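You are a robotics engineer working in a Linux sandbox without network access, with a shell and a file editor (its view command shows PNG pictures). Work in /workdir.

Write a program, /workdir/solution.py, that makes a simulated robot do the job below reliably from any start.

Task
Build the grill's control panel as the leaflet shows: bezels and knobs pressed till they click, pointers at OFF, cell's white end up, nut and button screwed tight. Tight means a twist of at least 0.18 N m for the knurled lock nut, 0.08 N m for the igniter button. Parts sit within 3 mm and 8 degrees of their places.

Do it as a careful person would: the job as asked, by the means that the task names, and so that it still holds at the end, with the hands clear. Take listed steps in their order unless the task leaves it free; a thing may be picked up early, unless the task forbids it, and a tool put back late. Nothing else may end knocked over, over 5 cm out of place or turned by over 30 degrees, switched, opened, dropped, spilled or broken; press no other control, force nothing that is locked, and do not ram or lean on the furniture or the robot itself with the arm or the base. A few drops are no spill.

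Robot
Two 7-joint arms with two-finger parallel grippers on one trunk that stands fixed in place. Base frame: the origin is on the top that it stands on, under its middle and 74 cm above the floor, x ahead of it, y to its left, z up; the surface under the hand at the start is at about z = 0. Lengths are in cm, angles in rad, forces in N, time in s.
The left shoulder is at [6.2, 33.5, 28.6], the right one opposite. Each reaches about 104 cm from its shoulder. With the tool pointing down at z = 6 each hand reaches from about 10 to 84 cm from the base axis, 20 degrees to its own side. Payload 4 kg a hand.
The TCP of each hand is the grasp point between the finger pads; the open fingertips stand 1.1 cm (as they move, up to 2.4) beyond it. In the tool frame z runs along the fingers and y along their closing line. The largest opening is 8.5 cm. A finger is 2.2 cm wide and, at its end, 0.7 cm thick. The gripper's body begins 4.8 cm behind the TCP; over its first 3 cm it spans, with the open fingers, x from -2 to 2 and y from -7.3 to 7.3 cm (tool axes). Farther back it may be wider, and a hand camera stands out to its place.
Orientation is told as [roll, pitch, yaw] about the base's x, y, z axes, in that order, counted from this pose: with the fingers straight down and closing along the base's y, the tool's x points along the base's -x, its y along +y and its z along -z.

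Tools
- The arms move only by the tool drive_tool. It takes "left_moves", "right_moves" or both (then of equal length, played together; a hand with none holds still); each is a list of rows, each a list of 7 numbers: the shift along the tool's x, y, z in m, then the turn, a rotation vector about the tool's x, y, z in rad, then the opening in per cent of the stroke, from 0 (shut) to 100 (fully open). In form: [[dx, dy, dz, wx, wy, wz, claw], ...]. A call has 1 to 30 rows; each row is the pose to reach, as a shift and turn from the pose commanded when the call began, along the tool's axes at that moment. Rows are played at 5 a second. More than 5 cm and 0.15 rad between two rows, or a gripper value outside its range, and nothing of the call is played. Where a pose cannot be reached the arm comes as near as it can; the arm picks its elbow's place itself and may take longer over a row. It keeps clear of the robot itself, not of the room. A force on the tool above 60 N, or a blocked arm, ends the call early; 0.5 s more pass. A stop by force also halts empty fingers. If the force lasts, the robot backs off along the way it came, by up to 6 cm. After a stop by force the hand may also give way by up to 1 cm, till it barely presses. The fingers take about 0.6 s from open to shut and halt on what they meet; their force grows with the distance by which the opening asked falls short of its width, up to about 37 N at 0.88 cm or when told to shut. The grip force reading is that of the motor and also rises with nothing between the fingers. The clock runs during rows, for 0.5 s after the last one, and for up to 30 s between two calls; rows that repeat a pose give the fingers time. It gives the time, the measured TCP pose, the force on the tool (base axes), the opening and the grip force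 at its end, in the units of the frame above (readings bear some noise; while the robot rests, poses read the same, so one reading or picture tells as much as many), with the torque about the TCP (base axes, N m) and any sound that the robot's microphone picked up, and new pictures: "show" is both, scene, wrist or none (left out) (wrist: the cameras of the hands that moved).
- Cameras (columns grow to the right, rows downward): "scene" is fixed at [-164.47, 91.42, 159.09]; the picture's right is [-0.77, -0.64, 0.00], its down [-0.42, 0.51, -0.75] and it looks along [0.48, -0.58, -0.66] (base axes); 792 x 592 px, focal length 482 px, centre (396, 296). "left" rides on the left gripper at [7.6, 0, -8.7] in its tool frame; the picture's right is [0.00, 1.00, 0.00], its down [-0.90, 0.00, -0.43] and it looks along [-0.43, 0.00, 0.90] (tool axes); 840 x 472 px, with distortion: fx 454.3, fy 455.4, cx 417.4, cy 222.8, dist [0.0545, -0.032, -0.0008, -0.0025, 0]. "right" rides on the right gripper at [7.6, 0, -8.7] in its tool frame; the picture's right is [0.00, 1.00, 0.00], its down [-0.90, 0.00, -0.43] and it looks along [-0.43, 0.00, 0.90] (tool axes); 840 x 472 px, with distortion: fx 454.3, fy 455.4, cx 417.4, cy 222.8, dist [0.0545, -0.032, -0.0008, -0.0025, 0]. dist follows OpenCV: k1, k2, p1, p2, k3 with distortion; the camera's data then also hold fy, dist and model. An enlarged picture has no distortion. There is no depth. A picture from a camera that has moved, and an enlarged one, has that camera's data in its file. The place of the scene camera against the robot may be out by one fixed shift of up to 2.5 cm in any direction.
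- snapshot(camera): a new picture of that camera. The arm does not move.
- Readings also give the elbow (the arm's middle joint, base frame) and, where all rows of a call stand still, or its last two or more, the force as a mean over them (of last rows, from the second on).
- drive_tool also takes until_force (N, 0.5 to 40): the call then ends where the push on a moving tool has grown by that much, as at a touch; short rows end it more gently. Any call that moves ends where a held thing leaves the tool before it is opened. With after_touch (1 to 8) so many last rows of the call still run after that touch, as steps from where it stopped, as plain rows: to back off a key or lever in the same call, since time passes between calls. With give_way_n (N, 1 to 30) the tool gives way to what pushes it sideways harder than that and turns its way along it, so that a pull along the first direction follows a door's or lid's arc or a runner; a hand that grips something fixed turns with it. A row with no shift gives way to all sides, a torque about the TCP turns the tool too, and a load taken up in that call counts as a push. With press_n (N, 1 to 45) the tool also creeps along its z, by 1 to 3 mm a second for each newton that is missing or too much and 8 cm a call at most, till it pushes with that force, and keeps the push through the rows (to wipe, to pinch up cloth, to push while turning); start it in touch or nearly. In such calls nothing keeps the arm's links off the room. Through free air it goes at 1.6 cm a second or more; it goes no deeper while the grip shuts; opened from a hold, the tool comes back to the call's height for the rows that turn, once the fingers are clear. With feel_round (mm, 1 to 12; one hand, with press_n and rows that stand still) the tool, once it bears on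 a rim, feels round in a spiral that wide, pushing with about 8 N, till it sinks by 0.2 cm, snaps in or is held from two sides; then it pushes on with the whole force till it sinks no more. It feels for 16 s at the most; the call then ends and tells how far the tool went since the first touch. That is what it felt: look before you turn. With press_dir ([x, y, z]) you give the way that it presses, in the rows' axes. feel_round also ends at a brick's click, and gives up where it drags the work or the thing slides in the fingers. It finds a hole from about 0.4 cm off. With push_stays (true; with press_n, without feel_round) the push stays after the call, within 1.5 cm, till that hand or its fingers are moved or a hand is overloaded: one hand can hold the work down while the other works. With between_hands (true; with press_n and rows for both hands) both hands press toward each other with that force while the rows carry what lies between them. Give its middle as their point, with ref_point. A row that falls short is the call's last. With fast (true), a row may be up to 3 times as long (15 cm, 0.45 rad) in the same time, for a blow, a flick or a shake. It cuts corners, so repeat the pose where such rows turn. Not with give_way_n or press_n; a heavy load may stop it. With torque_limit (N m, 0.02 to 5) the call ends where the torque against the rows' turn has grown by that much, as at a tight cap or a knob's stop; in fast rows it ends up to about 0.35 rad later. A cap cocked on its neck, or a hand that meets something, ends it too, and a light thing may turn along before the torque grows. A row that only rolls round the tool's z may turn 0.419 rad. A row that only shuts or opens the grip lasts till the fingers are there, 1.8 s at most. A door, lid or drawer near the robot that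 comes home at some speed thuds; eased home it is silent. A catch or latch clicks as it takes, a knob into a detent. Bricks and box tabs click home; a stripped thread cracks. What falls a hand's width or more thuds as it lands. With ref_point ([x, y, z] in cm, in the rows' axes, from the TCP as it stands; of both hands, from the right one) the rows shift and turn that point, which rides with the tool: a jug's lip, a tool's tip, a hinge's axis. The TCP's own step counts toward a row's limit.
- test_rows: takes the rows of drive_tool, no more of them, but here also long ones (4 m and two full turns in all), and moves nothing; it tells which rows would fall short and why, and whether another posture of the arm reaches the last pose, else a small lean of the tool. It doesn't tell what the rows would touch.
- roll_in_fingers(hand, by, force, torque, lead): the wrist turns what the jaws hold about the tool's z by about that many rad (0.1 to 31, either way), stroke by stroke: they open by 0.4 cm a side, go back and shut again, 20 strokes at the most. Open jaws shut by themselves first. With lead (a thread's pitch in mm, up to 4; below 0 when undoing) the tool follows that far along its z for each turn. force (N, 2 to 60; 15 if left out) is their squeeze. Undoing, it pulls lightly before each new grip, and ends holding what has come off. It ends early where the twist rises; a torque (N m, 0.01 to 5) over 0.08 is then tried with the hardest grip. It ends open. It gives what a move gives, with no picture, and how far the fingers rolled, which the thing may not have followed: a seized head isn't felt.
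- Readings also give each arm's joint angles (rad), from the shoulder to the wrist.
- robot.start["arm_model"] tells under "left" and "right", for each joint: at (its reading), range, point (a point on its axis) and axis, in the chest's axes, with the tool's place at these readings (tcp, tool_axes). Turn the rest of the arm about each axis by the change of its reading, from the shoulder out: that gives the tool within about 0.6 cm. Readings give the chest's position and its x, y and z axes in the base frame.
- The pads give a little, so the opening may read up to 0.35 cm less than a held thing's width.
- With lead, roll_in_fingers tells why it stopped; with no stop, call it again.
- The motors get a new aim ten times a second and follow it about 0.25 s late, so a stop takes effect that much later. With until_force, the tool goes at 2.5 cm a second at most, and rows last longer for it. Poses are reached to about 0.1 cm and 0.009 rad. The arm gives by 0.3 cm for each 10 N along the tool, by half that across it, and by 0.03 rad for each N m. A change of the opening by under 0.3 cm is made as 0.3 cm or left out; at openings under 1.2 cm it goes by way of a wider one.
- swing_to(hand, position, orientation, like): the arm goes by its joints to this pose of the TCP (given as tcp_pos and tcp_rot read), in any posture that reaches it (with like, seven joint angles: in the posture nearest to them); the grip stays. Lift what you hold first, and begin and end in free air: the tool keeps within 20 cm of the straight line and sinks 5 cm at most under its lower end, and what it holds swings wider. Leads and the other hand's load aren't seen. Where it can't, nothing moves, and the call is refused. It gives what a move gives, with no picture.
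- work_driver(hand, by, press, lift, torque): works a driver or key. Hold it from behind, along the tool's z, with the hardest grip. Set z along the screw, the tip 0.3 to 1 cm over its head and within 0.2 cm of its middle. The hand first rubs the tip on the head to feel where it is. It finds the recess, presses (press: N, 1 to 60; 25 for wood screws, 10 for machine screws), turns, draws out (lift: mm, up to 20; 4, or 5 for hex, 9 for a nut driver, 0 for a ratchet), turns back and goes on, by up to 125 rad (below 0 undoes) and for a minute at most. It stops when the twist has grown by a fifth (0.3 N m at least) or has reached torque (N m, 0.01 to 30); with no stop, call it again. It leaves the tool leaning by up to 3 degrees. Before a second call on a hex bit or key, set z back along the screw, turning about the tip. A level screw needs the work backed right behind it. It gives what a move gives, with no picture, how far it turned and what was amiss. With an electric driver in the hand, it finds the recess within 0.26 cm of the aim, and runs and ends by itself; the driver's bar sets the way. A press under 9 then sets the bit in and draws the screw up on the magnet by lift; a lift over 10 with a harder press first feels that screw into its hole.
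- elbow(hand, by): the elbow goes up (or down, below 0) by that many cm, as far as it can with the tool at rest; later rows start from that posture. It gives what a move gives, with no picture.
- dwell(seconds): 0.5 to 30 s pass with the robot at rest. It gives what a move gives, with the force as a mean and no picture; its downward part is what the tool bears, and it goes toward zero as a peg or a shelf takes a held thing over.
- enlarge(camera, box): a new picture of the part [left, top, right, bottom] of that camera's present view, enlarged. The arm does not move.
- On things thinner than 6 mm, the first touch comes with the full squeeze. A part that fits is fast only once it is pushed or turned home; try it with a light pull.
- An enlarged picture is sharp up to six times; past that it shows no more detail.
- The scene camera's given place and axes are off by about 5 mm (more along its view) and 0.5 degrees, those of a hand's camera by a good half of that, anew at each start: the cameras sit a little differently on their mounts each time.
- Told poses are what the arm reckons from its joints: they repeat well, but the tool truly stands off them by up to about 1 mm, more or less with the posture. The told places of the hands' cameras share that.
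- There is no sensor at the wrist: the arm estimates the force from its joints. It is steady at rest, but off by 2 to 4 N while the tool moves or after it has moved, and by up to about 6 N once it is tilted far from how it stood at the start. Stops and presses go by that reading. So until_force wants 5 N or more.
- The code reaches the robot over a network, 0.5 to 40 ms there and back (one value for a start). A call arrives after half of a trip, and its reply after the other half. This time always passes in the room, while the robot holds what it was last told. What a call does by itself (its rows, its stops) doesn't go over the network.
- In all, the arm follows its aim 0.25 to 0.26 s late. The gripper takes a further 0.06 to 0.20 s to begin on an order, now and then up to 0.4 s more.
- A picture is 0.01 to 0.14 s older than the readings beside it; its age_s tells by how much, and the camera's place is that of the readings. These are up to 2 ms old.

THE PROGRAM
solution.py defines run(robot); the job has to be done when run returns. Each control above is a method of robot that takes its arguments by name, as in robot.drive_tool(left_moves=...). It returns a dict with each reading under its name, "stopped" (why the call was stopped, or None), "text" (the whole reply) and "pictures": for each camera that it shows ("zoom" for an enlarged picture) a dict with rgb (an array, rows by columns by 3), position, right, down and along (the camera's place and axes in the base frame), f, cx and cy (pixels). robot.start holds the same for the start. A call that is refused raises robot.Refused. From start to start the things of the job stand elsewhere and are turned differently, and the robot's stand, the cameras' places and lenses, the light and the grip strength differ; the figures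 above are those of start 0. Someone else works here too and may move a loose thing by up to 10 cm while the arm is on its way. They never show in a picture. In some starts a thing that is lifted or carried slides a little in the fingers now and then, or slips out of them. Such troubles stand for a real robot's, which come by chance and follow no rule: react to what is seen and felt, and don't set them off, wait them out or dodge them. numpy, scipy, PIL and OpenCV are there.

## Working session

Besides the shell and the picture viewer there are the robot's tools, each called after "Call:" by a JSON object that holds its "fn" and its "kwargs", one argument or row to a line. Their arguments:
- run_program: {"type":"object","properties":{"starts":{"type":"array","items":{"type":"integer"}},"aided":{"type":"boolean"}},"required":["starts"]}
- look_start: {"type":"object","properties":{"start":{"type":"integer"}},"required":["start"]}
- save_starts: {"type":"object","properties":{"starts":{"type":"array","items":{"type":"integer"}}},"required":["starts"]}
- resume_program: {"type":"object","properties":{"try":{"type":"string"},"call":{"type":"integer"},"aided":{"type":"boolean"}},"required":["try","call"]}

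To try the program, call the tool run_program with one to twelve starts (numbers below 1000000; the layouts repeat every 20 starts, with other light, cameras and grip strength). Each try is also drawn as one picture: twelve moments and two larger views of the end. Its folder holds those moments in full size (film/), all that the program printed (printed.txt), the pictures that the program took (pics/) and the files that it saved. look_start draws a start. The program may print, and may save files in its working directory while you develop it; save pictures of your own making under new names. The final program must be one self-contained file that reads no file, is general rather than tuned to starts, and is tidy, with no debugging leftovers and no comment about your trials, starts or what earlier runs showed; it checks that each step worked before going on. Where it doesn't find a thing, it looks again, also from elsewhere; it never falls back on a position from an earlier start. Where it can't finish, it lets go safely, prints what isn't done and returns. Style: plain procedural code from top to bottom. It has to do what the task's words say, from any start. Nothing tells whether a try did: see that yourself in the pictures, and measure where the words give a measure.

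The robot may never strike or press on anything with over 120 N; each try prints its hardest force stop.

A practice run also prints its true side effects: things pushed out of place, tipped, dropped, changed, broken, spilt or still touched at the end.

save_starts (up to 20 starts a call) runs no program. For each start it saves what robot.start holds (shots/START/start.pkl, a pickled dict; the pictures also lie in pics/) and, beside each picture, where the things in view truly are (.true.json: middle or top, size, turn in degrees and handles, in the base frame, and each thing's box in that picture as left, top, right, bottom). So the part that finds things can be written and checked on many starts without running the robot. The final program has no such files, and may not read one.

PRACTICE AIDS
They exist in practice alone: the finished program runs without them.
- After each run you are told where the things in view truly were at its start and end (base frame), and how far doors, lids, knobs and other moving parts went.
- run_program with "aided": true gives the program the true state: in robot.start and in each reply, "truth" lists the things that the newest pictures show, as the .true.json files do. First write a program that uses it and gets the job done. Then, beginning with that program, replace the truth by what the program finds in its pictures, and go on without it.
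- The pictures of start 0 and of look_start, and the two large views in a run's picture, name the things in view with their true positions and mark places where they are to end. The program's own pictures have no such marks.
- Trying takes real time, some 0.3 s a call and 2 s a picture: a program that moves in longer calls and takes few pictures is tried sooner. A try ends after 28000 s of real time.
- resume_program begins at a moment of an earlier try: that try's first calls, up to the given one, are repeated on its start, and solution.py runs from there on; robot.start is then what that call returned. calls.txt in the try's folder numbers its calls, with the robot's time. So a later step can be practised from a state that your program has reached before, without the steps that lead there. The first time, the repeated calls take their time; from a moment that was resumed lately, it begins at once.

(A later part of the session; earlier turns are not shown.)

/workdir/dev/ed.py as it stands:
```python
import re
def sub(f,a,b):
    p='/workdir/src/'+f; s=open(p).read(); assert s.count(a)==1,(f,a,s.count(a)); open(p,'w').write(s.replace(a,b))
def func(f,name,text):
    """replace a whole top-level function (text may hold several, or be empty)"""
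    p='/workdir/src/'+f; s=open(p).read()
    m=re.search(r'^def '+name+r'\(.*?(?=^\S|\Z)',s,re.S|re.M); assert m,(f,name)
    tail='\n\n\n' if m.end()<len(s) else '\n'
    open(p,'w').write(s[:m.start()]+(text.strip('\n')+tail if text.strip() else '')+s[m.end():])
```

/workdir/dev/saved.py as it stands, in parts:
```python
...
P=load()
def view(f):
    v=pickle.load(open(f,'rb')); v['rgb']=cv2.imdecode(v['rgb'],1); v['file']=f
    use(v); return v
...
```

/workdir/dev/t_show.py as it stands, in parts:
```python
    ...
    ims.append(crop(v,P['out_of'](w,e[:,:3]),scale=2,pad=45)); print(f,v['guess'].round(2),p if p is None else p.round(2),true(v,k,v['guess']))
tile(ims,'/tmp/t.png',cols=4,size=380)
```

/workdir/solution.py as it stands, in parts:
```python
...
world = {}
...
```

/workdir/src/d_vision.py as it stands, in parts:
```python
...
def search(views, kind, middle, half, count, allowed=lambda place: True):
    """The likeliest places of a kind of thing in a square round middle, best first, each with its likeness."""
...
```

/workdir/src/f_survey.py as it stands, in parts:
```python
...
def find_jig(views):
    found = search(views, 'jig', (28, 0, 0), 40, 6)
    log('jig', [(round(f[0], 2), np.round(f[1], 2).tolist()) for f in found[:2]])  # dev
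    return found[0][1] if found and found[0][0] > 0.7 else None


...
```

Call:
{"fn": "run_program", "kwargs": {
  "starts": [0,4,6,10,12,3,11],
  "aided": true
}}

```text
start 0: the program ran to its end; ended at 1060 s after 604 calls; force stops 0; side effects: none; picture: runs/023_start0/film.png
truly, at the start (base frame, cm): control panel middle [44.8, 14.2, 1.7], turned -91.0 degrees; gas valve middle [34.7, 51.9, 3.2], turned 19.0 degrees; gas valve middle [50.4, 48.1, 3.2], turned -5.0 degrees; gas valve middle [18.3, 10.2, 3.2], turned -55.0 degrees; igniter module middle [45.6, 60.6, 3.7], turned -57.0 degrees; igniter cell middle [32.1, 46.3, 2.5], turned -71.0 degrees; knob bezel middle [12.5, -13.5, 0.7], turned 109.0 degrees; control knob middle [13.0, -26.5, 1.6], turned -4.0 degrees; knob bezel middle [33.2, -17.0, 0.7], turned -22.0 degrees; control knob middle [23.3, -31.9, 1.6], turned -48.0 degrees; knob bezel middle [47.4, -16.0, 0.7], turned 174.0 degrees; control knob middle [37.1, -25.6, 1.6], turned 62.0 degrees; knob bezel middle [65.5, -10.8, 0.7], turned 107.0 degrees; control knob middle [54.6, -24.3, 1.6], turned 93.0 degrees; knurled lock nut middle [61.3, 47.4, 0.5], turned 168.0 degrees; igniter button middle [58.4, 53.8, 1.3], turned 147.0 degrees
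truly, at the end (base frame, cm):

start 4: the program ran to its end; ended at 890 s after 550 calls; force stops 0; side effects: none; picture: runs/023_start4/film.png
truly, at the start (base frame, cm): control panel middle [44.2, -1.9, 1.7], turned -91.0 degrees; gas valve middle [41.5, 30.8, 3.2], turned 68.0 degrees; gas valve middle [15.3, 28.5, 3.2], turned -148.0 degrees; igniter module middle [62.6, 45.4, 3.7], turned -33.0 degrees; control knob middle [32.4, -42.9, 1.6], turned -149.0 degrees; knob bezel middle [41.2, -31.2, 0.7], turned -87.0 degrees; control knob middle [42.1, -40.0, 1.6], turned 91.0 degrees; knob bezel middle [53.8, -31.8, 0.7], turned -88.0 degrees; control knob middle [54.0, -48.2, 1.6], turned 76.0 degrees; knurled lock nut middle [52.8, 30.7, 0.5], turned -33.0 degrees; igniter button middle [45.2, 48.1, 1.3], turned 106.0 degrees; leaflet middle [63.0, 1.2, 13.3], turned -92.0 degrees; kebab skewer middle [30.1, 52.1, 9.1], turned -90.0 degrees; kebab skewer middle [25.1, 52.1, 9.1], turned -90.0 degrees; kebab skewer middle [30.1, 56.6, 9.1], turned -90.0 degrees; kebab skewer middle [25.1, 56.4, 9.1], turned -90.0 degrees
truly, at the end (base frame, cm): control panel middle [30.0, -1.0, 6.8], turned -90.0 degrees; gas valve middle [23.5, 76.7, 2.6], turned 39.0 degrees; gas valve middle [36.5, 3.8, 2.3], turned 179.0 degrees; gas valve middle [26.4, 11.2, 7.9], turned 0.0 degrees; gas valve middle [21.7, 17.0, 1.4], turned 1.0 degrees; igniter module middle [26.5, 5.6, 3.8], turned -180.0 degrees; knob bezel middle [31.2, -37.1, 0.7], turned -125.0 degrees; control knob middle [50.1, -45.3, 1.6], turned -107.0 degrees; knob bezel middle [37.9, -44.3, 0.7], turned -79.0 degrees; control knob middle [32.2, -19.7, 8.0], turned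 -120.0 degrees; knob bezel middle [50.7, -30.8, 1.0], turned -54.0 degrees; knob bezel middle [29.9, 17.5, 7.0], turned -29.0 degrees; control knob middle [45.7, -30.9, 2.1], turned 113.0 degrees; knurled lock nut middle [27.1, -1.1, 7.3], turned -96.0 degrees; igniter button middle [45.2, 48.1, 1.3], turned 106.0 degrees; kebab skewer middle [25.1, 61.1, 9.1], turned -90.0 degrees

start 6: the program ran to its end; ended at 1383 s after 769 calls; force stops 0; side effects: none; picture: runs/023_start6/film.png
truly, at the start (base frame, cm): control panel middle [45.7, -6.0, 1.7], turned -91.0 degrees; gas valve middle [43.5, 22.4, 3.2], turned 158.0 degrees; gas valve middle [66.9, 27.5, 3.2], turned -129.0 degrees; igniter module middle [58.6, 25.0, 3.7], turned -151.0 degrees; igniter cell middle [39.9, 36.2, 2.5], turned -19.0 degrees; knob bezel middle [18.8, -37.4, 0.7], turned -166.0 degrees; control knob middle [17.6, -54.8, 1.6], turned 17.0 degrees; knob bezel middle [30.0, -36.9, 0.7], turned 15.0 degrees; control knob middle [26.5, -48.8, 1.6], turned -117.0 degrees; knob bezel middle [38.9, -38.0, 0.7], turned 79.0 degrees; control knob middle [40.1, -47.5, 1.6], turned 99.0 degrees; knob bezel middle [60.2, -36.3, 0.7], turned -99.0 degrees; control knob middle [50.4, -46.0, 1.6], turned 54.0 degrees; knurled lock nut middle [51.5, 22.6, 0.5], turned -107.0 degrees; igniter button middle [48.9, 31.0, 1.3], turned -168.0 degrees; leaflet middle [63.9, -3.3, 13.3], turned -88.0 degrees
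truly, at the end (base frame, cm): control panel middle [30.1, -6.1, 7.0], turned -90.0 degrees; gas valve middle [9.4, 13.2, 1.1], turned -19.0 degrees; gas valve middle [31.7, -0.2, 7.9], turned -7.0 degrees; igniter module middle [27.0, -4.8, 4.4], turned 90.0 degrees; igniter cell middle [34.1, 6.1, 8.5], turned -89.0 degrees; knob bezel middle [25.6, -37.5, 0.7], turned -155.0 degrees; control knob middle [31.9, -34.5, 1.6], turned 92.0 degrees; knob bezel middle [30.1, -14.6, 7.1], turned 79.0 degrees; control knob middle [15.7, -14.2, 1.6], turned -162.0 degrees; control knob middle [49.5, -26.5, 1.6], turned 173.0 degrees; knob bezel middle [48.4, -17.0, 0.7], turned -18.0 degrees; control knob middle [46.0, -7.2, 2.3], turned -79.0 degrees; kebab skewer middle [25.1, 56.1, 9.1], turned -90.0 degrees; kebab skewer middle [25.1, 51.4, 9.1], turned -90.0 degrees; kebab skewer middle [30.1, 55.9, 9.1], turned -90.0 degrees; kebab skewer middle [25.1, 47.1, 9.1], turned -90.0 degrees

start 10: the program ran to its end; ended at 956 s after 557 calls; force stops 0; side effects: none; picture: runs/023_start10/film.png
truly, at the start (base frame, cm): control panel middle [44.6, 12.0, 1.7], turned -93.0 degrees; gas valve middle [35.5, 57.3, 3.2], turned 75.0 degrees; gas valve middle [17.7, 44.1, 3.2], turned 116.0 degrees; gas valve middle [23.5, 53.2, 3.2], turned 68.0 degrees; igniter module middle [43.4, 61.7, 3.7], turned 175.0 degrees; igniter cell middle [55.0, 52.0, 2.5], turned 140.0 degrees; knob bezel middle [12.6, -4.9, 0.7], turned -119.0 degrees; control knob middle [11.4, -17.5, 1.6], turned 110.0 degrees; knob bezel middle [33.8, -19.4, 0.7], turned -89.0 degrees; control knob middle [21.7, -30.2, 1.6], turned -94.0 degrees; knob bezel middle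 [42.6, -19.9, 0.7], turned -90.0 degrees; control knob middle [34.6, -34.4, 1.6], turned 149.0 degrees; knob bezel middle [60.0, -16.6, 0.7], turned -89.0 degrees; control knob middle [52.1, -34.2, 1.6], turned -60.0 degrees; knurled lock nut middle [45.0, 42.1, 0.5], turned 89.0 degrees; igniter button middle [59.9, 54.4, 1.3], turned -133.0 degrees
truly, at the end (base frame, cm):

start 12: the program ran to its end; ended at 1005 s after 595 calls; force stops 0; side effects: none; picture: runs/023_start12/film.png
truly, at the start (base frame, cm): control panel middle [40.0, 1.5, 1.7], turned -91.0 degrees; gas valve middle [10.9, 4.5, 3.2], turned 92.0 degrees; gas valve middle [16.0, 42.1, 3.2], turned 74.0 degrees; gas valve middle [12.4, 23.9, 3.2], turned -151.0 degrees; gas valve middle [22.8, 42.7, 3.2], turned 155.0 degrees; igniter module middle [10.7, 13.7, 3.7], turned 132.0 degrees; igniter cell middle [30.8, 42.6, 2.5], turned 112.0 degrees; knob bezel middle [5.4, -18.4, 0.7], turned -147.0 degrees; knob bezel middle [25.5, -29.7, 0.7], turned -112.0 degrees; knob bezel middle [36.7, -29.3, 0.7], turned -62.0 degrees; control knob middle [33.0, -41.0, 1.6], turned 170.0 degrees; knob bezel middle [56.9, -27.9, 0.7], turned 100.0 degrees; control knob middle [42.3, -44.5, 1.6], turned 47.0 degrees; knurled lock nut middle [56.2, 35.7, 0.5], turned 36.0 degrees; igniter button middle [57.0, 44.4, 1.3], turned -174.0 degrees; leaflet middle [59.3, 1.3, 13.3], turned -90.0 degrees
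truly, at the end (base frame, cm):

start 3: the program crashed; ended at 95 s after 52 calls; force stops 0; side effects: none; picture: runs/023_start3/film.png
truly, at the start (base frame, cm): control panel middle [44.7, -6.0, 1.7], turned -88.0 degrees; gas valve middle [18.5, -16.1, 3.2], turned 108.0 degrees; gas valve middle [13.9, 12.6, 3.2], turned -54.0 degrees; gas valve middle [42.5, 24.6, 3.2], turned 66.0 degrees; gas valve middle [15.3, 4.8, 3.2], turned 111.0 degrees; igniter module middle [51.3, 25.6, 3.7], turned 87.0 degrees; igniter cell middle [55.1, 38.8, 2.5], turned -119.0 degrees; knob bezel middle [32.1, -40.8, 0.7], turned -61.0 degrees; knob bezel middle [44.3, -36.8, 0.7], turned -87.0 degrees; control knob middle [42.1, -52.1, 1.6], turned -106.0 degrees; knob bezel middle [64.8, -36.7, 0.7], turned 25.0 degrees; control knob middle [50.9, -47.4, 1.6], turned -57.0 degrees; knurled lock nut middle [57.8, 26.8, 0.5], turned 165.0 degrees; igniter button middle [38.0, 40.9, 1.3], turned 174.0 degrees; leaflet middle [63.9, -5.8, 13.3], turned -88.0 degrees; kebab skewer middle [30.1, 47.1, 9.1], turned -90.0 degrees
truly, at the end (base frame, cm): control panel middle [44.7, -6.0, 1.7], turned -88.0 degrees; gas valve middle [18.5, -16.1, 3.2], turned 108.0 degrees; gas valve middle [13.9, 12.6, 3.2], turned -54.0 degrees; gas valve middle [42.5, 24.6, 3.2], turned 66.0 degrees; gas valve middle [15.3, 4.8, 3.2], turned 111.0 degrees; igniter module middle [51.3, 25.6, 3.7], turned 87.0 degrees; igniter cell middle [55.1, 38.8, 2.5], turned -119.0 degrees; knob bezel middle [16.6, -25.2, 0.7], turned -159.0 degrees; control knob middle [14.6, -44.6, 1.6], turned -149.0 degrees; knob bezel middle [32.1, -40.8, 0.7], turned -61.0 degrees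; control knob middle [29.1, -52.5, 1.6], turned -125.0 degrees; knob bezel middle [44.3, -36.8, 0.7], turned -87.0 degrees; control knob middle [42.1, -52.1, 1.6], turned -106.0 degrees; knob bezel middle [64.8, -36.7, 0.7], turned 25.0 degrees; control knob middle [50.9, -47.4, 1.6], turned -57.0 degrees; knurled lock nut middle [57.8, 26.8, 0.5], turned 165.0 degrees
Traceback (most recent call last):
  File "solution.py", line 1493, in run
    survey(robot)
    ~~~~~~^^^^^^^
  File "solution.py", line 999, in survey
    raise Unfinished('the jig was not found')
<run_path>.Unfinished: the jig was not found

start 11: the program ran to its end; ended at 793 s after 507 calls; force stops 0; side effects: none; picture: runs/023_start11/film.png
truly, at the start (base frame, cm): control panel middle [45.2, 9.0, 1.7], turned -90.0 degrees; gas valve middle [44.1, 39.3, 3.2], turned -135.0 degrees; gas valve middle [36.1, 40.7, 3.2], turned -170.0 degrees; gas valve middle [58.2, 40.1, 3.2], turned -43.0 degrees; gas valve middle [28.2, 45.8, 3.2], turned -114.0 degrees; igniter module middle [19.2, 20.1, 3.7], turned -117.0 degrees; igniter cell middle [36.3, 62.8, 2.5], turned 61.0 degrees; knob bezel middle [18.1, -15.9, 0.7], turned -92.0 degrees; control knob middle [18.4, -36.8, 1.6], turned -176.0 degrees; knob bezel middle [24.0, -24.5, 0.7], turned -107.0 degrees; control knob middle [32.1, -35.6, 1.6], turned -118.0 degrees; knob bezel middle [42.5, -26.2, 0.7], turned -63.0 degrees; control knob middle [44.2, -35.1, 1.6], turned 127.0 degrees; knob bezel middle [52.2, -24.1, 0.7], turned 41.0 degrees; control knob middle [63.6, -20.8, 1.6], turned 170.0 degrees; knurled lock nut middle [54.6, 32.9, 0.5], turned -79.0 degrees
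truly, at the end (base frame, cm):
```

```bash
cd /workdir && cat runs/023_start3/log.txt; grep -h "\] jig" runs/02[123]_*/log.txt | cut -c1-100; grep -h RESULT runs/023_*/log.txt | python3 -c "
import sys,re,ast,math
for l in sys.stdin:
    m=re.match(r'\[\d+\] RESULT (\w+) from (\[.*?\]) jig (\[.*?\]) (.*)',l); k,a,j,f=m[1],*map(ast.literal_eval,m.groups()[1:])
    print(k,'from rel jig %.0f %.0f z %.0f'%(a[0]-j[0]-2.9,a[1]-j[1],a[2]),'->',['%.0f %.0f z %.1f tilt %d d %.0f'%(c[0]-j[0]-2.9,c[1]-j[1],c[2],t,math.dist(c[:2],a[:2])) for c,y,t in f])
" | sort
```

```text
[48] jig [(0.56, [-3.88, -9.2, 0.0, 6.16]), (0.55, [-3.95, 6.43, 0.0, 0.36])]
[95] jig [(0.61, [-3.93, -10.28, 0.0, 0.59]), (0.61, [-3.63, 6.76, 0.0, 0.23])]
[48] jig [(0.96, [27.14, 3.56, 0.0, 0.0]), (0.55, [-4.0, -6.15, 0.0, 5.81])]
[47] jig [(0.96, [17.05, -15.8, 0.0, 0.0]), (0.53, [34.75, -29.25, 0.0, 3.18])]
[47] jig [(0.94, [22.57, 3.57, 0.0, 0.0]), (0.59, [-8.62, -5.61, 0.0, 5.66])]
[57] jig [(0.97, [27.17, -26.0, 0.0, -0.0]), (0.58, [-4.04, -5.81, 0.0, 5.71])]
[49] jig [(0.96, [27.25, -5.75, 0.0, 0.0]), (0.56, [-4.01, -9.41, 0.0, -0.04])]
[47] jig [(0.96, [26.76, 3.84, 0.0, 0.0]), (0.57, [-4.26, 9.22, 0.0, 0.15])]
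[48] jig [(0.97, [27.45, -0.85, 0.0, 0.0]), (0.59, [-3.85, 6.47, 0.0, 0.64])]
[57] jig [(0.97, [27.25, -15.95, 0.0, 0.0]), (0.62, [-4.32, -4.61, 0.0, 5.59])]
[47] jig [(0.87, [17.03, -15.73, 0.0, 0.0]), (0.55, [35.3, -29.0, 0.0, 3.22])]
[47] jig [(0.57, [-9.3, -5.16, 0.0, 5.75]), (0.56, [-9.34, 9.6, 0.0, 3.12])]
[94] jig [(0.96, [22.23, 4.22, 0.0, 0.0]), (0.61, [-8.73, -1.0, 0.0, 4.91])]
[47] jig [(0.96, [27.38, 4.1, 0.0, 0.0]), (0.58, [-4.28, 5.92, 0.0, 0.62])]
[48] jig [(0.96, [27.32, -5.6, 0.0, 0.0]), (0.61, [-5.28, 5.63, 0.0, 0.6])]
[55] jig [(0.97, [27.07, -15.8, 0.0, -0.0]), (0.54, [-4.26, 7.31, 0.0, 0.16])]
[57] jig [(0.97, [27.18, 13.75, 0.0, 0.0]), (0.58, [-3.99, -9.97, 0.0, 6.16])]
[58] jig [(0.96, [27.33, 8.81, 0.0, 0.0]), (0.66, [-4.16, 6.04, 0.0, 0.46])]
[56] jig [(0.97, [27.18, 13.73, 0.0, -0.0]), (0.57, [-4.29, 7.97, 0.0, 0.44])]
[216] RESULT valve from [30.005, 32.482, 11.427, 3.143, 0.0] jig [27.122, 13.979] [([43.7, 30.0, 2.6
[251] RESULT valve from [30.014, 22.482, 13.13, 3.143, 0.0] jig [27.122, 13.979] [([20.9, 17.0, 1.1]
[318] RESULT valve from [32.469, 24.488, 13.07, 3.878, -0.001] jig [27.122, 13.979] [([44.5, 28.0, 2
[377] RESULT valve from [25.263, 10.969, 13.16, 2.516, 0.0] jig [27.149, 13.942] [([21.2, 17.4, 1.1]
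[437] RESULT module from [40.218, 37.436, 14.08, 3.945, -0.001] jig [27.122, 13.979] [([37.1, 44.8, 
[536] RESULT nut from [61.32, 47.28, 17.206, 5.234, 0.0] jig [27.122, 13.979] [([62.9, 47.6, 0.5], 5
[589] RESULT cell from [31.967, 43.309, 18.906, 1.724, -0.005] jig [27.122, 13.979] [([32.0, 43.3, 0
[635] RESULT button from [58.48, 53.76, 15.883, 1.833, 0.002] jig [27.122, 13.979] [([62.9, 51.4, 1.
[679] RESULT bezel from [36.945, -5.773, 14.919, 1.699, -0.006] jig [27.122, 13.979] []
[717] RESULT bezel from [30.014, 22.482, 14.919, 0.786, 0.0] jig [27.122, 13.979] []
[754] RESULT bezel from [33.046, 1.744, 14.919, 2.443, -0.0] jig [27.149, 13.942] []
[791] RESULT bezel from [50.924, -14.285, 9.235, 1.309, -0.3] jig [27.149, 13.942] []
[928] RESULT knob from [40.047, 1.919, 15.832, 4.731, 0.002] jig [27.149, 13.942] []
[957] RESULT knob from [39.536, 6.643, 15.832, 5.363, 0.002] jig [27.149, 13.942] []
[1033] RESULT knob from [37.364, -31.0, 9.257, 3.142, -0.3] jig [27.149, 13.942] []
[1060] RESULT knob from [35.571, -20.847, 9.286, 3.403, -0.5] jig [27.149, 13.942] []
[56] jig [(0.97, [27.07, 13.97, 0.0, 0.01]), (0.61, [-4.11, -6.47, 0.0, 5.57])]
[222] RESULT valve from [29.82, 34.976, 13.12, 3.486, -0.0] jig [27.13, 13.979] [([19.6, 27.7, 1.1],
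[299] RESULT valve from [30.032, 22.478, 11.427, 3.141, 0.0] jig [27.13, 13.979] [([43.7, 25.8, 2.6]
[340] RESULT valve from [23.397, 48.466, 12.85, 3.209, -0.299] jig [27.13, 13.979] [([22.5, 41.2, 1.
[363] RESULT valve from [11.864, 14.803, 12.27, 2.546, -0.498] jig [27.13, 13.979] [([10.4, 17.6, 3.
[436] RESULT module from [27.77, 16.103, 14.05, 1.652, 0.0] jig [27.13, 13.979] [([19.6, 20.8, 1.4],
[560] RESULT cell from [27.13, 13.979, 18.906, 0.523, 0.0] jig [27.13, 13.979] [([27.2, 19.4, 7.0], 
[628] RESULT button from [42.884, 26.357, 15.883, 2.091, 0.002] jig [27.13, 13.979] [([44.3, 26.8, 1
[670] RESULT bezel from [37.743, -7.572, 14.919, 1.268, 0.002] jig [27.13, 13.979] [([71.6, -5.5, 0.
[704] RESULT bezel from [30.032, 22.478, 14.919, 3.927, 0.0] jig [27.13, 13.979] [([29.6, 21.0, 7.2]
[760] RESULT bezel from [34.945, -3.737, 14.919, 2.267, 0.002] jig [27.11, 13.977] [([38.1, -10.2, 1
[811] RESULT bezel from [51.749, -11.761, 14.919, 1.767, 0.0] jig [27.11, 13.977] []
[850] RESULT knob from [20.645, -7.376, 15.832, 0.856, 0.003] jig [27.13, 13.979] []
[887] RESULT knob from [38.09, -11.534, 15.832, 3.426, 0.001] jig [27.11, 13.977] []
[913] RESULT knob from [34.157, -1.561, 15.832, 3.725, -0.001] jig [27.11, 13.977] []
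[956] RESULT knob from [27.693, -15.327, 15.832, 1.046, 0.0] jig [27.13, 13.979] []
[56] jig [(0.96, [27.11, 9.48, 0.0, 0.0]), (0.65, [-5.67, 6.83, 0.0, 0.22])]
[463] RESULT nut from [50.704, 28.009, 15.206, 5.098, 0.002] jig [27.156, 8.946] []
[487] RESULT cell from [36.756, 57.419, 18.906, 3.55, -0.005] jig [27.156, 8.946] []
[514] RESULT button from [28.695, 11.988, 15.883, 1.681, -0.0] jig [27.156, 8.946] []
[551] RESULT bezel from [29.22, 11.397, 14.919, 0.417, 0.0] jig [27.156, 8.946] []
[605] RESULT bezel from [35.23, -5.297, 14.919, 2.285, -0.001] jig [27.19, 9.027] []
[644] RESULT bezel from [30.07, -9.551, 14.919, 0.786, 0.0] jig [27.156, 8.946] []
[685] RESULT knob from [36.963, 14.998, 15.832, 5.614, -0.001] jig [27.19, 9.027] []
[708] RESULT knob from [32.21, -32.956, 15.832, 2.831, 0.002] jig [27.19, 9.027] []
[740] RESULT knob from [41.825, -5.633, 15.832, 2.709, 0.002] jig [27.19, 9.027] []
[793] RESULT knob from [27.954, -33.996, 11.61, 3.725, -0.498] jig [27.19, 9.027] []
[47] jig [(0.56, [-9.34, -5.67, 0.0, 5.64]), (0.54, [-9.48, 5.4, 0.0, 0.56])]
[94] jig [(0.96, [22.07, 3.66, 0.0, -0.0]), (0.63, [-9.15, -5.73, 0.0, 5.67])]
[259] RESULT valve from [20.115, 16.94, 13.06, 5.285, 0.0] jig [22.08, 4.036] [([13.7, 10.7, 1.1], 1
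[328] RESULT valve from [16.579, 22.064, 12.25, 2.788, -0.497] jig [22.125, 3.965] [([20.6, 22.0, 2.
[394] RESULT valve from [47.115, 33.569, 12.722, 1.833, -0.3] jig [22.125, 3.965] [([46.0, 36.7, 1.1
[437] RESULT valve from [8.316, 79.183, 9.651, 6.021, -0.5] jig [22.125, 3.965] [([18.5, 91.6, 1.1],
[501] RESULT module from [12.195, 12.481, 14.03, 5.351, 0.003] jig [22.08, 4.036] [([4.3, 21.3, 1.4]
[598] RESULT nut from [50.138, 27.12, 15.206, 5.017, -0.004] jig [22.125, 3.965] [([50.5, 28.1, 0.5]
[655] RESULT cell from [31.916, 35.098, 18.906, 1.312, 0.0] jig [22.125, 3.965] [([35.9, 37.1, 0.7],
[700] RESULT button from [51.458, 33.255, 15.883, 1.35, 0.002] jig [22.125, 3.965] [([46.4, 40.7, 1.
[758] RESULT bezel from [32.192, 9.008, 14.919, 2.139, -0.0] jig [22.08, 4.036] []
[791] RESULT bezel from [44.041, -11.294, 16.919, 1.98, 0.0] jig [22.08, 4.036] []
[831] RESULT bezel from [19.388, -8.891, 14.919, 0.525, 0.0] jig [22.125, 3.965] []
[875] RESULT bezel from [25.546, -22.06, 14.919, 2.487, 0.0] jig [22.125, 3.965] []
[922] RESULT knob from [24.962, 22.539, 15.832, 2.357, 0.0] jig [22.08, 4.036] []
[956] RESULT knob from [30.357, 2.284, 15.832, 6.046, 0.001] jig [22.08, 4.036] []
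[981] RESULT knob from [35.257, -45.257, 9.257, 2.356, -0.3] jig [22.08, 4.036] []
[1005] RESULT knob from [26.137, -40.41, 11.47, 2.933, -0.502] jig [22.08, 4.036] []
[48] jig [(0.56, [-3.88, -9.2, 0.0, 6.16]), (0.55, [-3.95, 6.43, 0.0, 0.36])]
[95] jig [(0.61, [-3.93, -10.28, 0.0, 0.59]), (0.61, [-3.63, 6.76, 0.0, 0.23])]
[48] jig [(0.96, [27.49, -1.36, 0.0, -0.0]), (0.58, [-4.67, -6.13, 0.0, 5.77])]
[208] RESULT valve from [31.988, 19.202, 13.14, 0.459, -0.001] jig [27.167, -1.028] [([38.5, 9.5, 2.
[266] RESULT valve from [29.998, 7.475, 11.427, 3.141, 0.0] jig [27.092, -1.023] [([36.3, 4.0, 2.5],
[302] RESULT valve from [17.504, 7.128, 9.512, 5.236, 0.75] jig [27.092, -1.023] [([21.7, 17.0, 1.4]
[363] RESULT valve from [23.823, 66.735, 28.0, 2.987, -0.3] jig [27.167, -1.028] [([23.5, 76.7, 2.6]
[429] RESULT module from [27.167, -1.028, 12.337, 1.571, 0.0] jig [27.167, -1.028] [([26.6, 5.6, 3.8
[532] RESULT nut from [27.167, -1.028, 15.206, 0.262, 0.0] jig [27.167, -1.028] [([27.1, -1.0, 7.3],
[583] RESULT bezel from [30.005, 17.475, 14.919, 2.355, 0.0] jig [27.092, -1.023] [([29.9, 17.5, 7.0
[626] RESULT bezel from [40.136, -27.905, 14.919, 1.78, 0.002] jig [27.092, -1.023] [([49.5, -30.0, 
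[662] RESULT bezel from [40.491, -48.418, 11.37, 2.138, -0.3] jig [27.092, -1.023] [([37.9, -44.3, 0
[709] RESULT bezel from [42.646, -20.024, 12.67, 2.415, -0.5] jig [27.092, -1.023] [([31.2, -37.1, 0
[746] RESULT knob from [46.514, -27.324, 15.832, 3.81, 0.001] jig [27.092, -1.023] [([45.2, -29.4, 2
[802] RESULT knob from [37.876, -21.667, 15.832, 2.415, 0.002] jig [27.092, -1.023] [([59.8, -24.0, 
[829] RESULT knob from [30.959, -16.144, 15.832, 3.221, -0.0] jig [27.092, -1.023] [([32.2, -19.7, 8
[865] RESULT knob from [49.352, -43.906, 9.257, 3.403, -0.3] jig [27.092, -1.023] [([50.1, -45.3, 1.
[48] jig [(0.96, [27.27, -5.94, 0.0, 0.0]), (0.54, [-4.18, 7.22, 0.0, 0.62])]
[208] RESULT valve from [35.773, 16.727, 13.09, 2.279, -0.001] jig [27.099, -6.036] [([43.5, 5.8, 4.
[260] RESULT valve from [29.884, 10.559, 13.11, 5.286, 0.001] jig [27.088, -5.971] [([30.3, 10.4, 6.
[326] RESULT valve from [44.713, 2.659, 18.94, 2.406, 0.001] jig [27.099, -6.036] [([37.1, 4.7, 1.8]
[398] RESULT valve from [22.47, 13.58, 12.18, 2.423, -0.503] jig [27.099, -6.036] [([9.4, 13.2, 1.1]
[470] RESULT module from [27.099, -6.036, 12.337, 1.575, 0.0] jig [27.099, -6.036] [([27.1, -4.7, 4.
[899] RESULT nut from [39.809, 8.862, 15.206, 1.206, 0.002] jig [27.099, -6.036] [([42.2, 10.5, 0.5]
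[944] RESULT cell from [30.601, 1.63, 18.906, 0.422, 0.0] jig [27.099, -6.036] [([34.2, 6.1, 8.5], -
[1012] RESULT bezel from [47.609, -15.558, 14.919, 2.512, 0.0] jig [27.088, -5.971] [([48.4, -17.0, 
[1055] RESULT bezel from [35.377, -17.951, 14.919, 2.985, 0.002] jig [27.088, -5.971] [([37.8, -13.3
[1100] RESULT bezel from [29.978, -14.475, 14.919, 2.617, 0.0] jig [27.088, -5.971] [([30.1, -14.6, 
[1133] RESULT bezel from [24.415, -41.258, 10.64, 3.076, -0.502] jig [27.088, -5.971] [([25.6, -37.5
[1189] RESULT knob from [37.871, -6.508, 15.832, 4.141, 0.0] jig [27.088, -5.971] [([46.0, -7.2, 2.3
[1243] RESULT knob from [35.601, -24.271, 15.832, 2.429, 0.0] jig [27.088, -5.971] [([49.5, -26.5, 1
[1293] RESULT knob from [20.972, -11.549, 14.43, 2.121, 0.001] jig [27.088, -5.971] [([15.7, -14.2, 
[1364] RESULT knob from [30.138, -26.694, 15.832, 1.675, 0.0] jig [27.088, -5.971] [([31.9, -34.5, 1
bezel from rel jig -0 -9 z 15 -> ['0 -9 z 7.1 tilt 4 d 0']
bezel from rel jig -0 9 z 15 -> []
bezel from rel jig -1 2 z 15 -> []
bezel from rel jig -6 -13 z 15 -> []
bezel from rel jig -6 -35 z 11 -> ['-4 -32 z 0.7 tilt 0 d 4']
bezel from rel jig 0 -18 z 15 -> []
bezel from rel jig 0 18 z 15 -> ['-0 19 z 7.0 tilt 4 d 0']
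bezel from rel jig 0 8 z 15 -> ['-0 7 z 7.2 tilt 14 d 2']
bezel from rel jig 1 -26 z 15 -> []
bezel from rel jig 10 -27 z 15 -> ['20 -29 z 0.7 tilt 0 d 10']
bezel from rel jig 10 -47 z 11 -> ['8 -43 z 0.7 tilt 0 d 5']
bezel from rel jig 13 -19 z 13 -> ['1 -36 z 0.7 tilt 0 d 21']
bezel from rel jig 18 -10 z 15 -> ['18 -11 z 0.7 tilt 0 d 2']
bezel from rel jig 19 -15 z 17 -> []
bezel from rel jig 21 -28 z 9 -> []
bezel from rel jig 22 -26 z 15 -> []
bezel from rel jig 3 -12 z 15 -> []
bezel from rel jig 5 -12 z 15 -> ['8 -7 z 1.3 tilt 22 d 5']
bezel from rel jig 5 -14 z 15 -> []
bezel from rel jig 5 -18 z 15 -> ['8 -24 z 1.0 tilt 14 d 7']
bezel from rel jig 7 -20 z 15 -> []
bezel from rel jig 7 5 z 15 -> []
bezel from rel jig 8 -22 z 15 -> ['42 -19 z 0.7 tilt 0 d 34']
button from rel jig -1 3 z 16 -> []
button from rel jig 13 12 z 16 -> ['14 13 z 1.3 tilt 0 d 1']
button from rel jig 26 29 z 16 -> ['21 37 z 1.5 tilt 127 d 9']
button from rel jig 28 40 z 16 -> ['33 37 z 1.3 tilt 180 d 5']
cell from rel jig -3 0 z 19 -> ['-3 5 z 7.0 tilt 90 d 5']
cell from rel jig 1 8 z 19 -> ['4 12 z 8.5 tilt 63 d 6']
cell from rel jig 2 29 z 19 -> ['2 29 z 0.7 tilt 90 d 0']
cell from rel jig 7 31 z 19 -> ['11 33 z 0.7 tilt 90 d 4']
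cell from rel jig 7 48 z 19 -> []
knob from rel jig -0 19 z 16 -> []
knob from rel jig -2 -29 z 16 -> []
knob from rel jig -2 -43 z 12 -> []
knob from rel jig -9 -21 z 16 -> []
knob from rel jig -9 -6 z 14 -> ['-14 -8 z 1.6 tilt 180 d 6']
knob from rel jig 0 -21 z 16 -> ['2 -29 z 1.6 tilt 180 d 8']
knob from rel jig 1 -15 z 16 -> ['2 -19 z 8.0 tilt 4 d 4']
knob from rel jig 1 -44 z 11 -> []
knob from rel jig 10 -12 z 16 -> []
knob from rel jig 10 -49 z 9 -> []
knob from rel jig 12 -15 z 16 -> []
knob from rel jig 17 -26 z 16 -> ['15 -28 z 2.3 tilt 24 d 2']
knob from rel jig 19 -43 z 9 -> ['20 -44 z 1.6 tilt 0 d 2']
knob from rel jig 2 -42 z 16 -> []
knob from rel jig 4 -16 z 16 -> []
knob from rel jig 5 -2 z 16 -> []
knob from rel jig 6 -18 z 16 -> ['20 -21 z 1.6 tilt 0 d 14']
knob from rel jig 6 -35 z 9 -> []
knob from rel jig 7 -45 z 9 -> []
knob from rel jig 7 6 z 16 -> []
knob from rel jig 8 -1 z 16 -> ['16 -1 z 2.3 tilt 96 d 8']
knob from rel jig 8 -21 z 16 -> ['30 -23 z 1.6 tilt 180 d 22', '16 -30 z 2.1 tilt 14 d 12']
knob from rel jig 8 -26 z 16 -> []
knob from rel jig 9 -7 z 16 -> []
module from rel jig -13 8 z 14 -> ['-21 17 z 1.4 tilt 90 d 12']
module from rel jig -2 2 z 14 -> ['-10 7 z 1.4 tilt 90 d 9']
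module from rel jig -3 0 z 12 -> ['-3 1 z 4.4 tilt 68 d 1']
module from rel jig -3 0 z 12 -> ['-3 7 z 3.8 tilt 79 d 7']
module from rel jig 10 23 z 14 -> ['7 31 z 1.4 tilt 90 d 8']
nut from rel jig -3 0 z 15 -> ['-3 0 z 7.3 tilt 4 d 0']
nut from rel jig 10 15 z 15 -> ['12 17 z 0.5 tilt 0 d 3']
nut from rel jig 21 19 z 15 -> []
nut from rel jig 25 23 z 15 -> ['25 24 z 0.5 tilt 0 d 1']
nut from rel jig 31 33 z 17 -> ['33 34 z 0.5 tilt 180 d 2']
valve from rel jig -0 17 z 13 -> ['0 16 z 6.4 tilt 0 d 0']
valve from rel jig -0 19 z 11 -> ['14 16 z 2.6 tilt 90 d 14']
valve from rel jig -0 21 z 13 -> ['-10 14 z 1.1 tilt 90 d 13']
valve from rel jig -0 9 z 13 -> ['-9 3 z 1.1 tilt 90 d 11']
valve from rel jig -12 8 z 10 -> ['-8 18 z 1.4 tilt 84 d 11']
valve from rel jig -17 75 z 10 -> ['-7 88 z 1.1 tilt 90 d 16']
valve from rel jig -18 1 z 12 -> ['-20 4 z 3.2 tilt 0 d 3']
valve from rel jig -5 -3 z 13 -> ['-9 3 z 1.1 tilt 90 d 8', '-21 -1 z 1.1 tilt 90 d 17']
valve from rel jig -5 13 z 13 -> ['-11 7 z 1.1 tilt 90 d 9']
valve from rel jig -6 68 z 28 -> ['-7 78 z 2.6 tilt 90 d 10']
valve from rel jig -7 34 z 13 -> ['-8 27 z 1.4 tilt 84 d 7']
valve from rel jig -8 18 z 12 -> ['-4 18 z 2.3 tilt 90 d 4']
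valve from rel jig -8 20 z 12 -> ['-21 19 z 1.1 tilt 90 d 13']
valve from rel jig 0 8 z 11 -> ['14 12 z 2.6 tilt 90 d 14']
valve from rel jig 0 8 z 11 -> ['6 5 z 2.5 tilt 92 d 7', '11 11 z 2.6 tilt 90 d 11']
valve from rel jig 15 9 z 19 -> ['7 11 z 1.8 tilt 77 d 8', '17 6 z 2.6 tilt 90 d 4']
valve from rel jig 2 11 z 13 -> ['14 14 z 2.8 tilt 106 d 13', '17 18 z 2.7 tilt 102 d 17']
valve from rel jig 2 20 z 13 -> ['8 11 z 2.6 tilt 90 d 12']
valve from rel jig 22 30 z 13 -> ['21 33 z 1.1 tilt 90 d 3']
valve from rel jig 6 23 z 13 -> ['14 12 z 4.1 tilt 90 d 13']
```

```bash
cd /workdir
cat > /tmp/j.py <<'E'
import sys,time; sys.path.insert(0,'/workdir/dev')
from sv import *
W=P['world']; W['mount']={h:np.zeros(6) for h in P['SIDE']}
for d in sorted(glob.glob('/workdir/runs/02[23]_start*')):
    F=[f for f in sorted(glob.glob(d+'/pics/*.json')) if not f.split('/')[-1].startswith('000')][:10]; V=list(map(pic_view,F))
    W['wood']={h:P['wood_hue']([v for v in V if v['hand']==h]) for h in P['SIDE']}; t=time.time()
    f=P['search'](V,'jig',(40,0,0),40,30); j=f[0][1]; L=P['lattice'](0.9,0.3)+j
    print(d[14:],round(f[0][0],2),j.round(1),round(f[1][0],2),len(f),'first',P['likeness'](V,P['MARKS']['jig'][0],L).max().round(2),'%.1fs'%(time.time()-t))
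E
python3 /tmp/j.py; ls runs/023_start11 | head -50 | tr '\n' ' '; grep -c . runs/023_start11/log.txt; grep -n "ERR" runs/023_start11/log.txt | tail -2 | cut -c1-150;  grep -n "ERR" runs/023_start0/log.txt | tail -2 | cut -c1-150
```

```text
022_start34 0.87 [ 17.  -15.7   0.    0. ] 0.55 30 first 0.89 2.1s
022_start37 0.91 [22.4  4.1  0.   0. ] 0.58 30 first 0.84 2.1s
022_start45 0.96 [27.4  4.1  0.   0. ] 0.47 30 first 0.92 2.0s
022_start47 0.96 [27.3 -5.6  0.   0. ] 0.45 30 first 0.91 1.9s
022_start49 0.97 [ 27.1 -15.8   0.   -0. ] 0.29 28 first 0.93 1.8s
022_start50 0.97 [27.2 13.8  0.   0. ] 0.46 30 first 0.93 2.0s
022_start51 0.96 [27.3  8.8  0.   0. ] 0.52 30 first 0.91 1.9s
023_start0 0.97 [27.2 13.7  0.  -0. ] 0.4 29 first 0.92 1.9s
023_start10 0.97 [27.1 14.   0.   0. ] 0.39 29 first 0.92 1.9s
023_start11 0.96 [27.1  9.5  0.   0. ] 0.49 27 first 0.92 1.9s
023_start12 0.94 [22.2  3.7  0.   0. ] 0.57 30 first 0.88 2.3s
023_start3 0.95 [27.2 -5.8  0.   0. ] 0.51 30 first 0.89 2.0s
023_start4 0.96 [27.5 -1.4  0.  -0. ] 0.52 30 first 0.92 2.0s
023_start6 0.96 [27.3 -5.9  0.   0. ] 0.37 29 first 0.92 1.8s
calls.txt film film.png log.txt map.pkl pics printed.txt solution.py v001_sight_valve.pkl v002_held_valve.pkl v003_built_valve.pkl v004_sight_valve.pkl v005_held_valve.pkl v006_built_valve.pkl v007_sight_valve.pkl v008_held_valve.pkl v009_built_valve.pkl v010_sight_valve.pkl v011_held_valve.pkl v012_built_valve.pkl v013_sight_module.pkl v014_held_module.pkl v015_built_module.pkl v016_sight_panel.pkl v017_held_panel.pkl v018_built_panel.pkl v019_sight_nut.pkl v020_dropped_nut.pkl v021_sight_cell.pkl v022_dropped_cell.pkl v023_sight_button.pkl v024_dropped_button.pkl v025_sight_bezel.pkl v026_dropped_bezel.pkl v027_sight_bezel.pkl v028_sight_bezel.pkl v029_dropped_bezel.pkl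 v030_sight_bezel.pkl v031_dropped_bezel.pkl v032_sight_knob.pkl v033_dropped_knob.pkl v034_sight_knob.pkl v035_dropped_knob.pkl v036_sight_knob.pkl v037_dropped_knob.pkl v038_sight_knob.pkl v039_dropped_knob.pkl world.pkl 114
61:[439]   sight nut [54.638, 32.858, 0.0, -0.0] [1.0, 0.888] ERR [0.04, -0.04, 0.0, -0.0] tilt 0
81:[576]   NO GRIP [-0.029, -0.072, -0.019, 0.003, 0.0] ERR [0.06, -0.07, -0.05, -0.0] tilt 0
58:[620]   sight button [58.448, 53.777, 0.0, -0.0] [1.0, 0.749] ERR [0.05, -0.02, -0.05, 0.0] tilt 0
63:[661]   sight bezel [33.255, -17.061, 0.0, 0.0] [1.0, 0.458] ERR [0.05, -0.06, -0.05, -0.0] tilt 0
```

```bash
cd /workdir && cat > /tmp/e.py <<'E'
import sys; sys.path.insert(0,'/workdir/dev')
from ed import *
sub('f_survey.py',"found = search(views, 'jig', (28, 0, 0), 40, 6)","found = search(views, 'jig', (44, 0, 0), 40, 40)")
E
python3 /tmp/e.py; cat > /tmp/d.py <<'E'
import sys; sys.path.insert(0,'/workdir/dev')
from saved import *
F=[f for r in sys.argv[1:] for f in sorted(glob.glob('/workdir/runs/'+r))]
ims=[cv2.putText(cv2.resize(view(f)['rgb'][...,::-1],(480,270),interpolation=cv2.INTER_AREA),f[18:-4],(4,16),0,0.5,(0,255,255),1) for f in F]
while len(ims)%4: ims.append(0*ims[0])
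cv2.imwrite('/tmp/t.png',np.vstack([np.hstack(ims[i:i+4]) for i in range(0,len(ims),4)]))
E
python3 /tmp/d.py '023_start11/v*dropped*' '023_start0/v*dropped_[bk][en]*' ; grep -c thud runs/023*/log.txt; sed -n 61,72p runs/023_start11/log.txt | cut -c1-160
```

```text
runs/023_start0/log.txt:3
runs/023_start10/log.txt:7
runs/023_start11/log.txt:5
runs/023_start12/log.txt:9
runs/023_start3/log.txt:0
runs/023_start4/log.txt:4
runs/023_start6/log.txt:4
[439]   sight nut [54.638, 32.858, 0.0, -0.0] [1.0, 0.888] ERR [0.04, -0.04, 0.0, -0.0] tilt 0
[447]   grip 3.4 41.9 [0.002, 0.002, 0.034, 0.002, 0.002] [0.1, -0.2, 0.1]
[451] heard: thud
[463] RESULT nut from [50.704, 28.009, 15.206, 5.098, 0.002] jig [27.156, 8.946] []
[463] choose cell (0, 0) left at [36.28, 62.676, 0.0, 0.0] yaw 3.665 pitch 0 w 1.4 cost 10.347  end [27.156, 8.946, 10.306, 2.095, 0.0]
[470]   sight cell [36.283, 62.846, 0.0, 0.0] [0.981, 0.703] 
[476]   grip 1.35 41.9 [0.007, -0.036, 0.084, -0.003, 0.003] [0.3, -1.2, -0.2]
[479] heard: thud
[487] RESULT cell from [36.756, 57.419, 18.906, 3.55, -0.005] jig [27.156, 8.946] []
[487] choose button (0, 0) left at [50.64, 52.852, 0.0, 0.0] yaw 2.88 pitch 0 w 2.85 cost 0.936  end [27.156, 8.946, 10.483, 1.572, 0.0]
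[492]   sight button [50.916, 52.832, 0.0, -0.0] [1.0, 0.76] 
[500]   grip 2.8 41.7 [0.034, -0.042, -0.073, -0.004, 0.002] [0.0, -0.7, -1.1]
```

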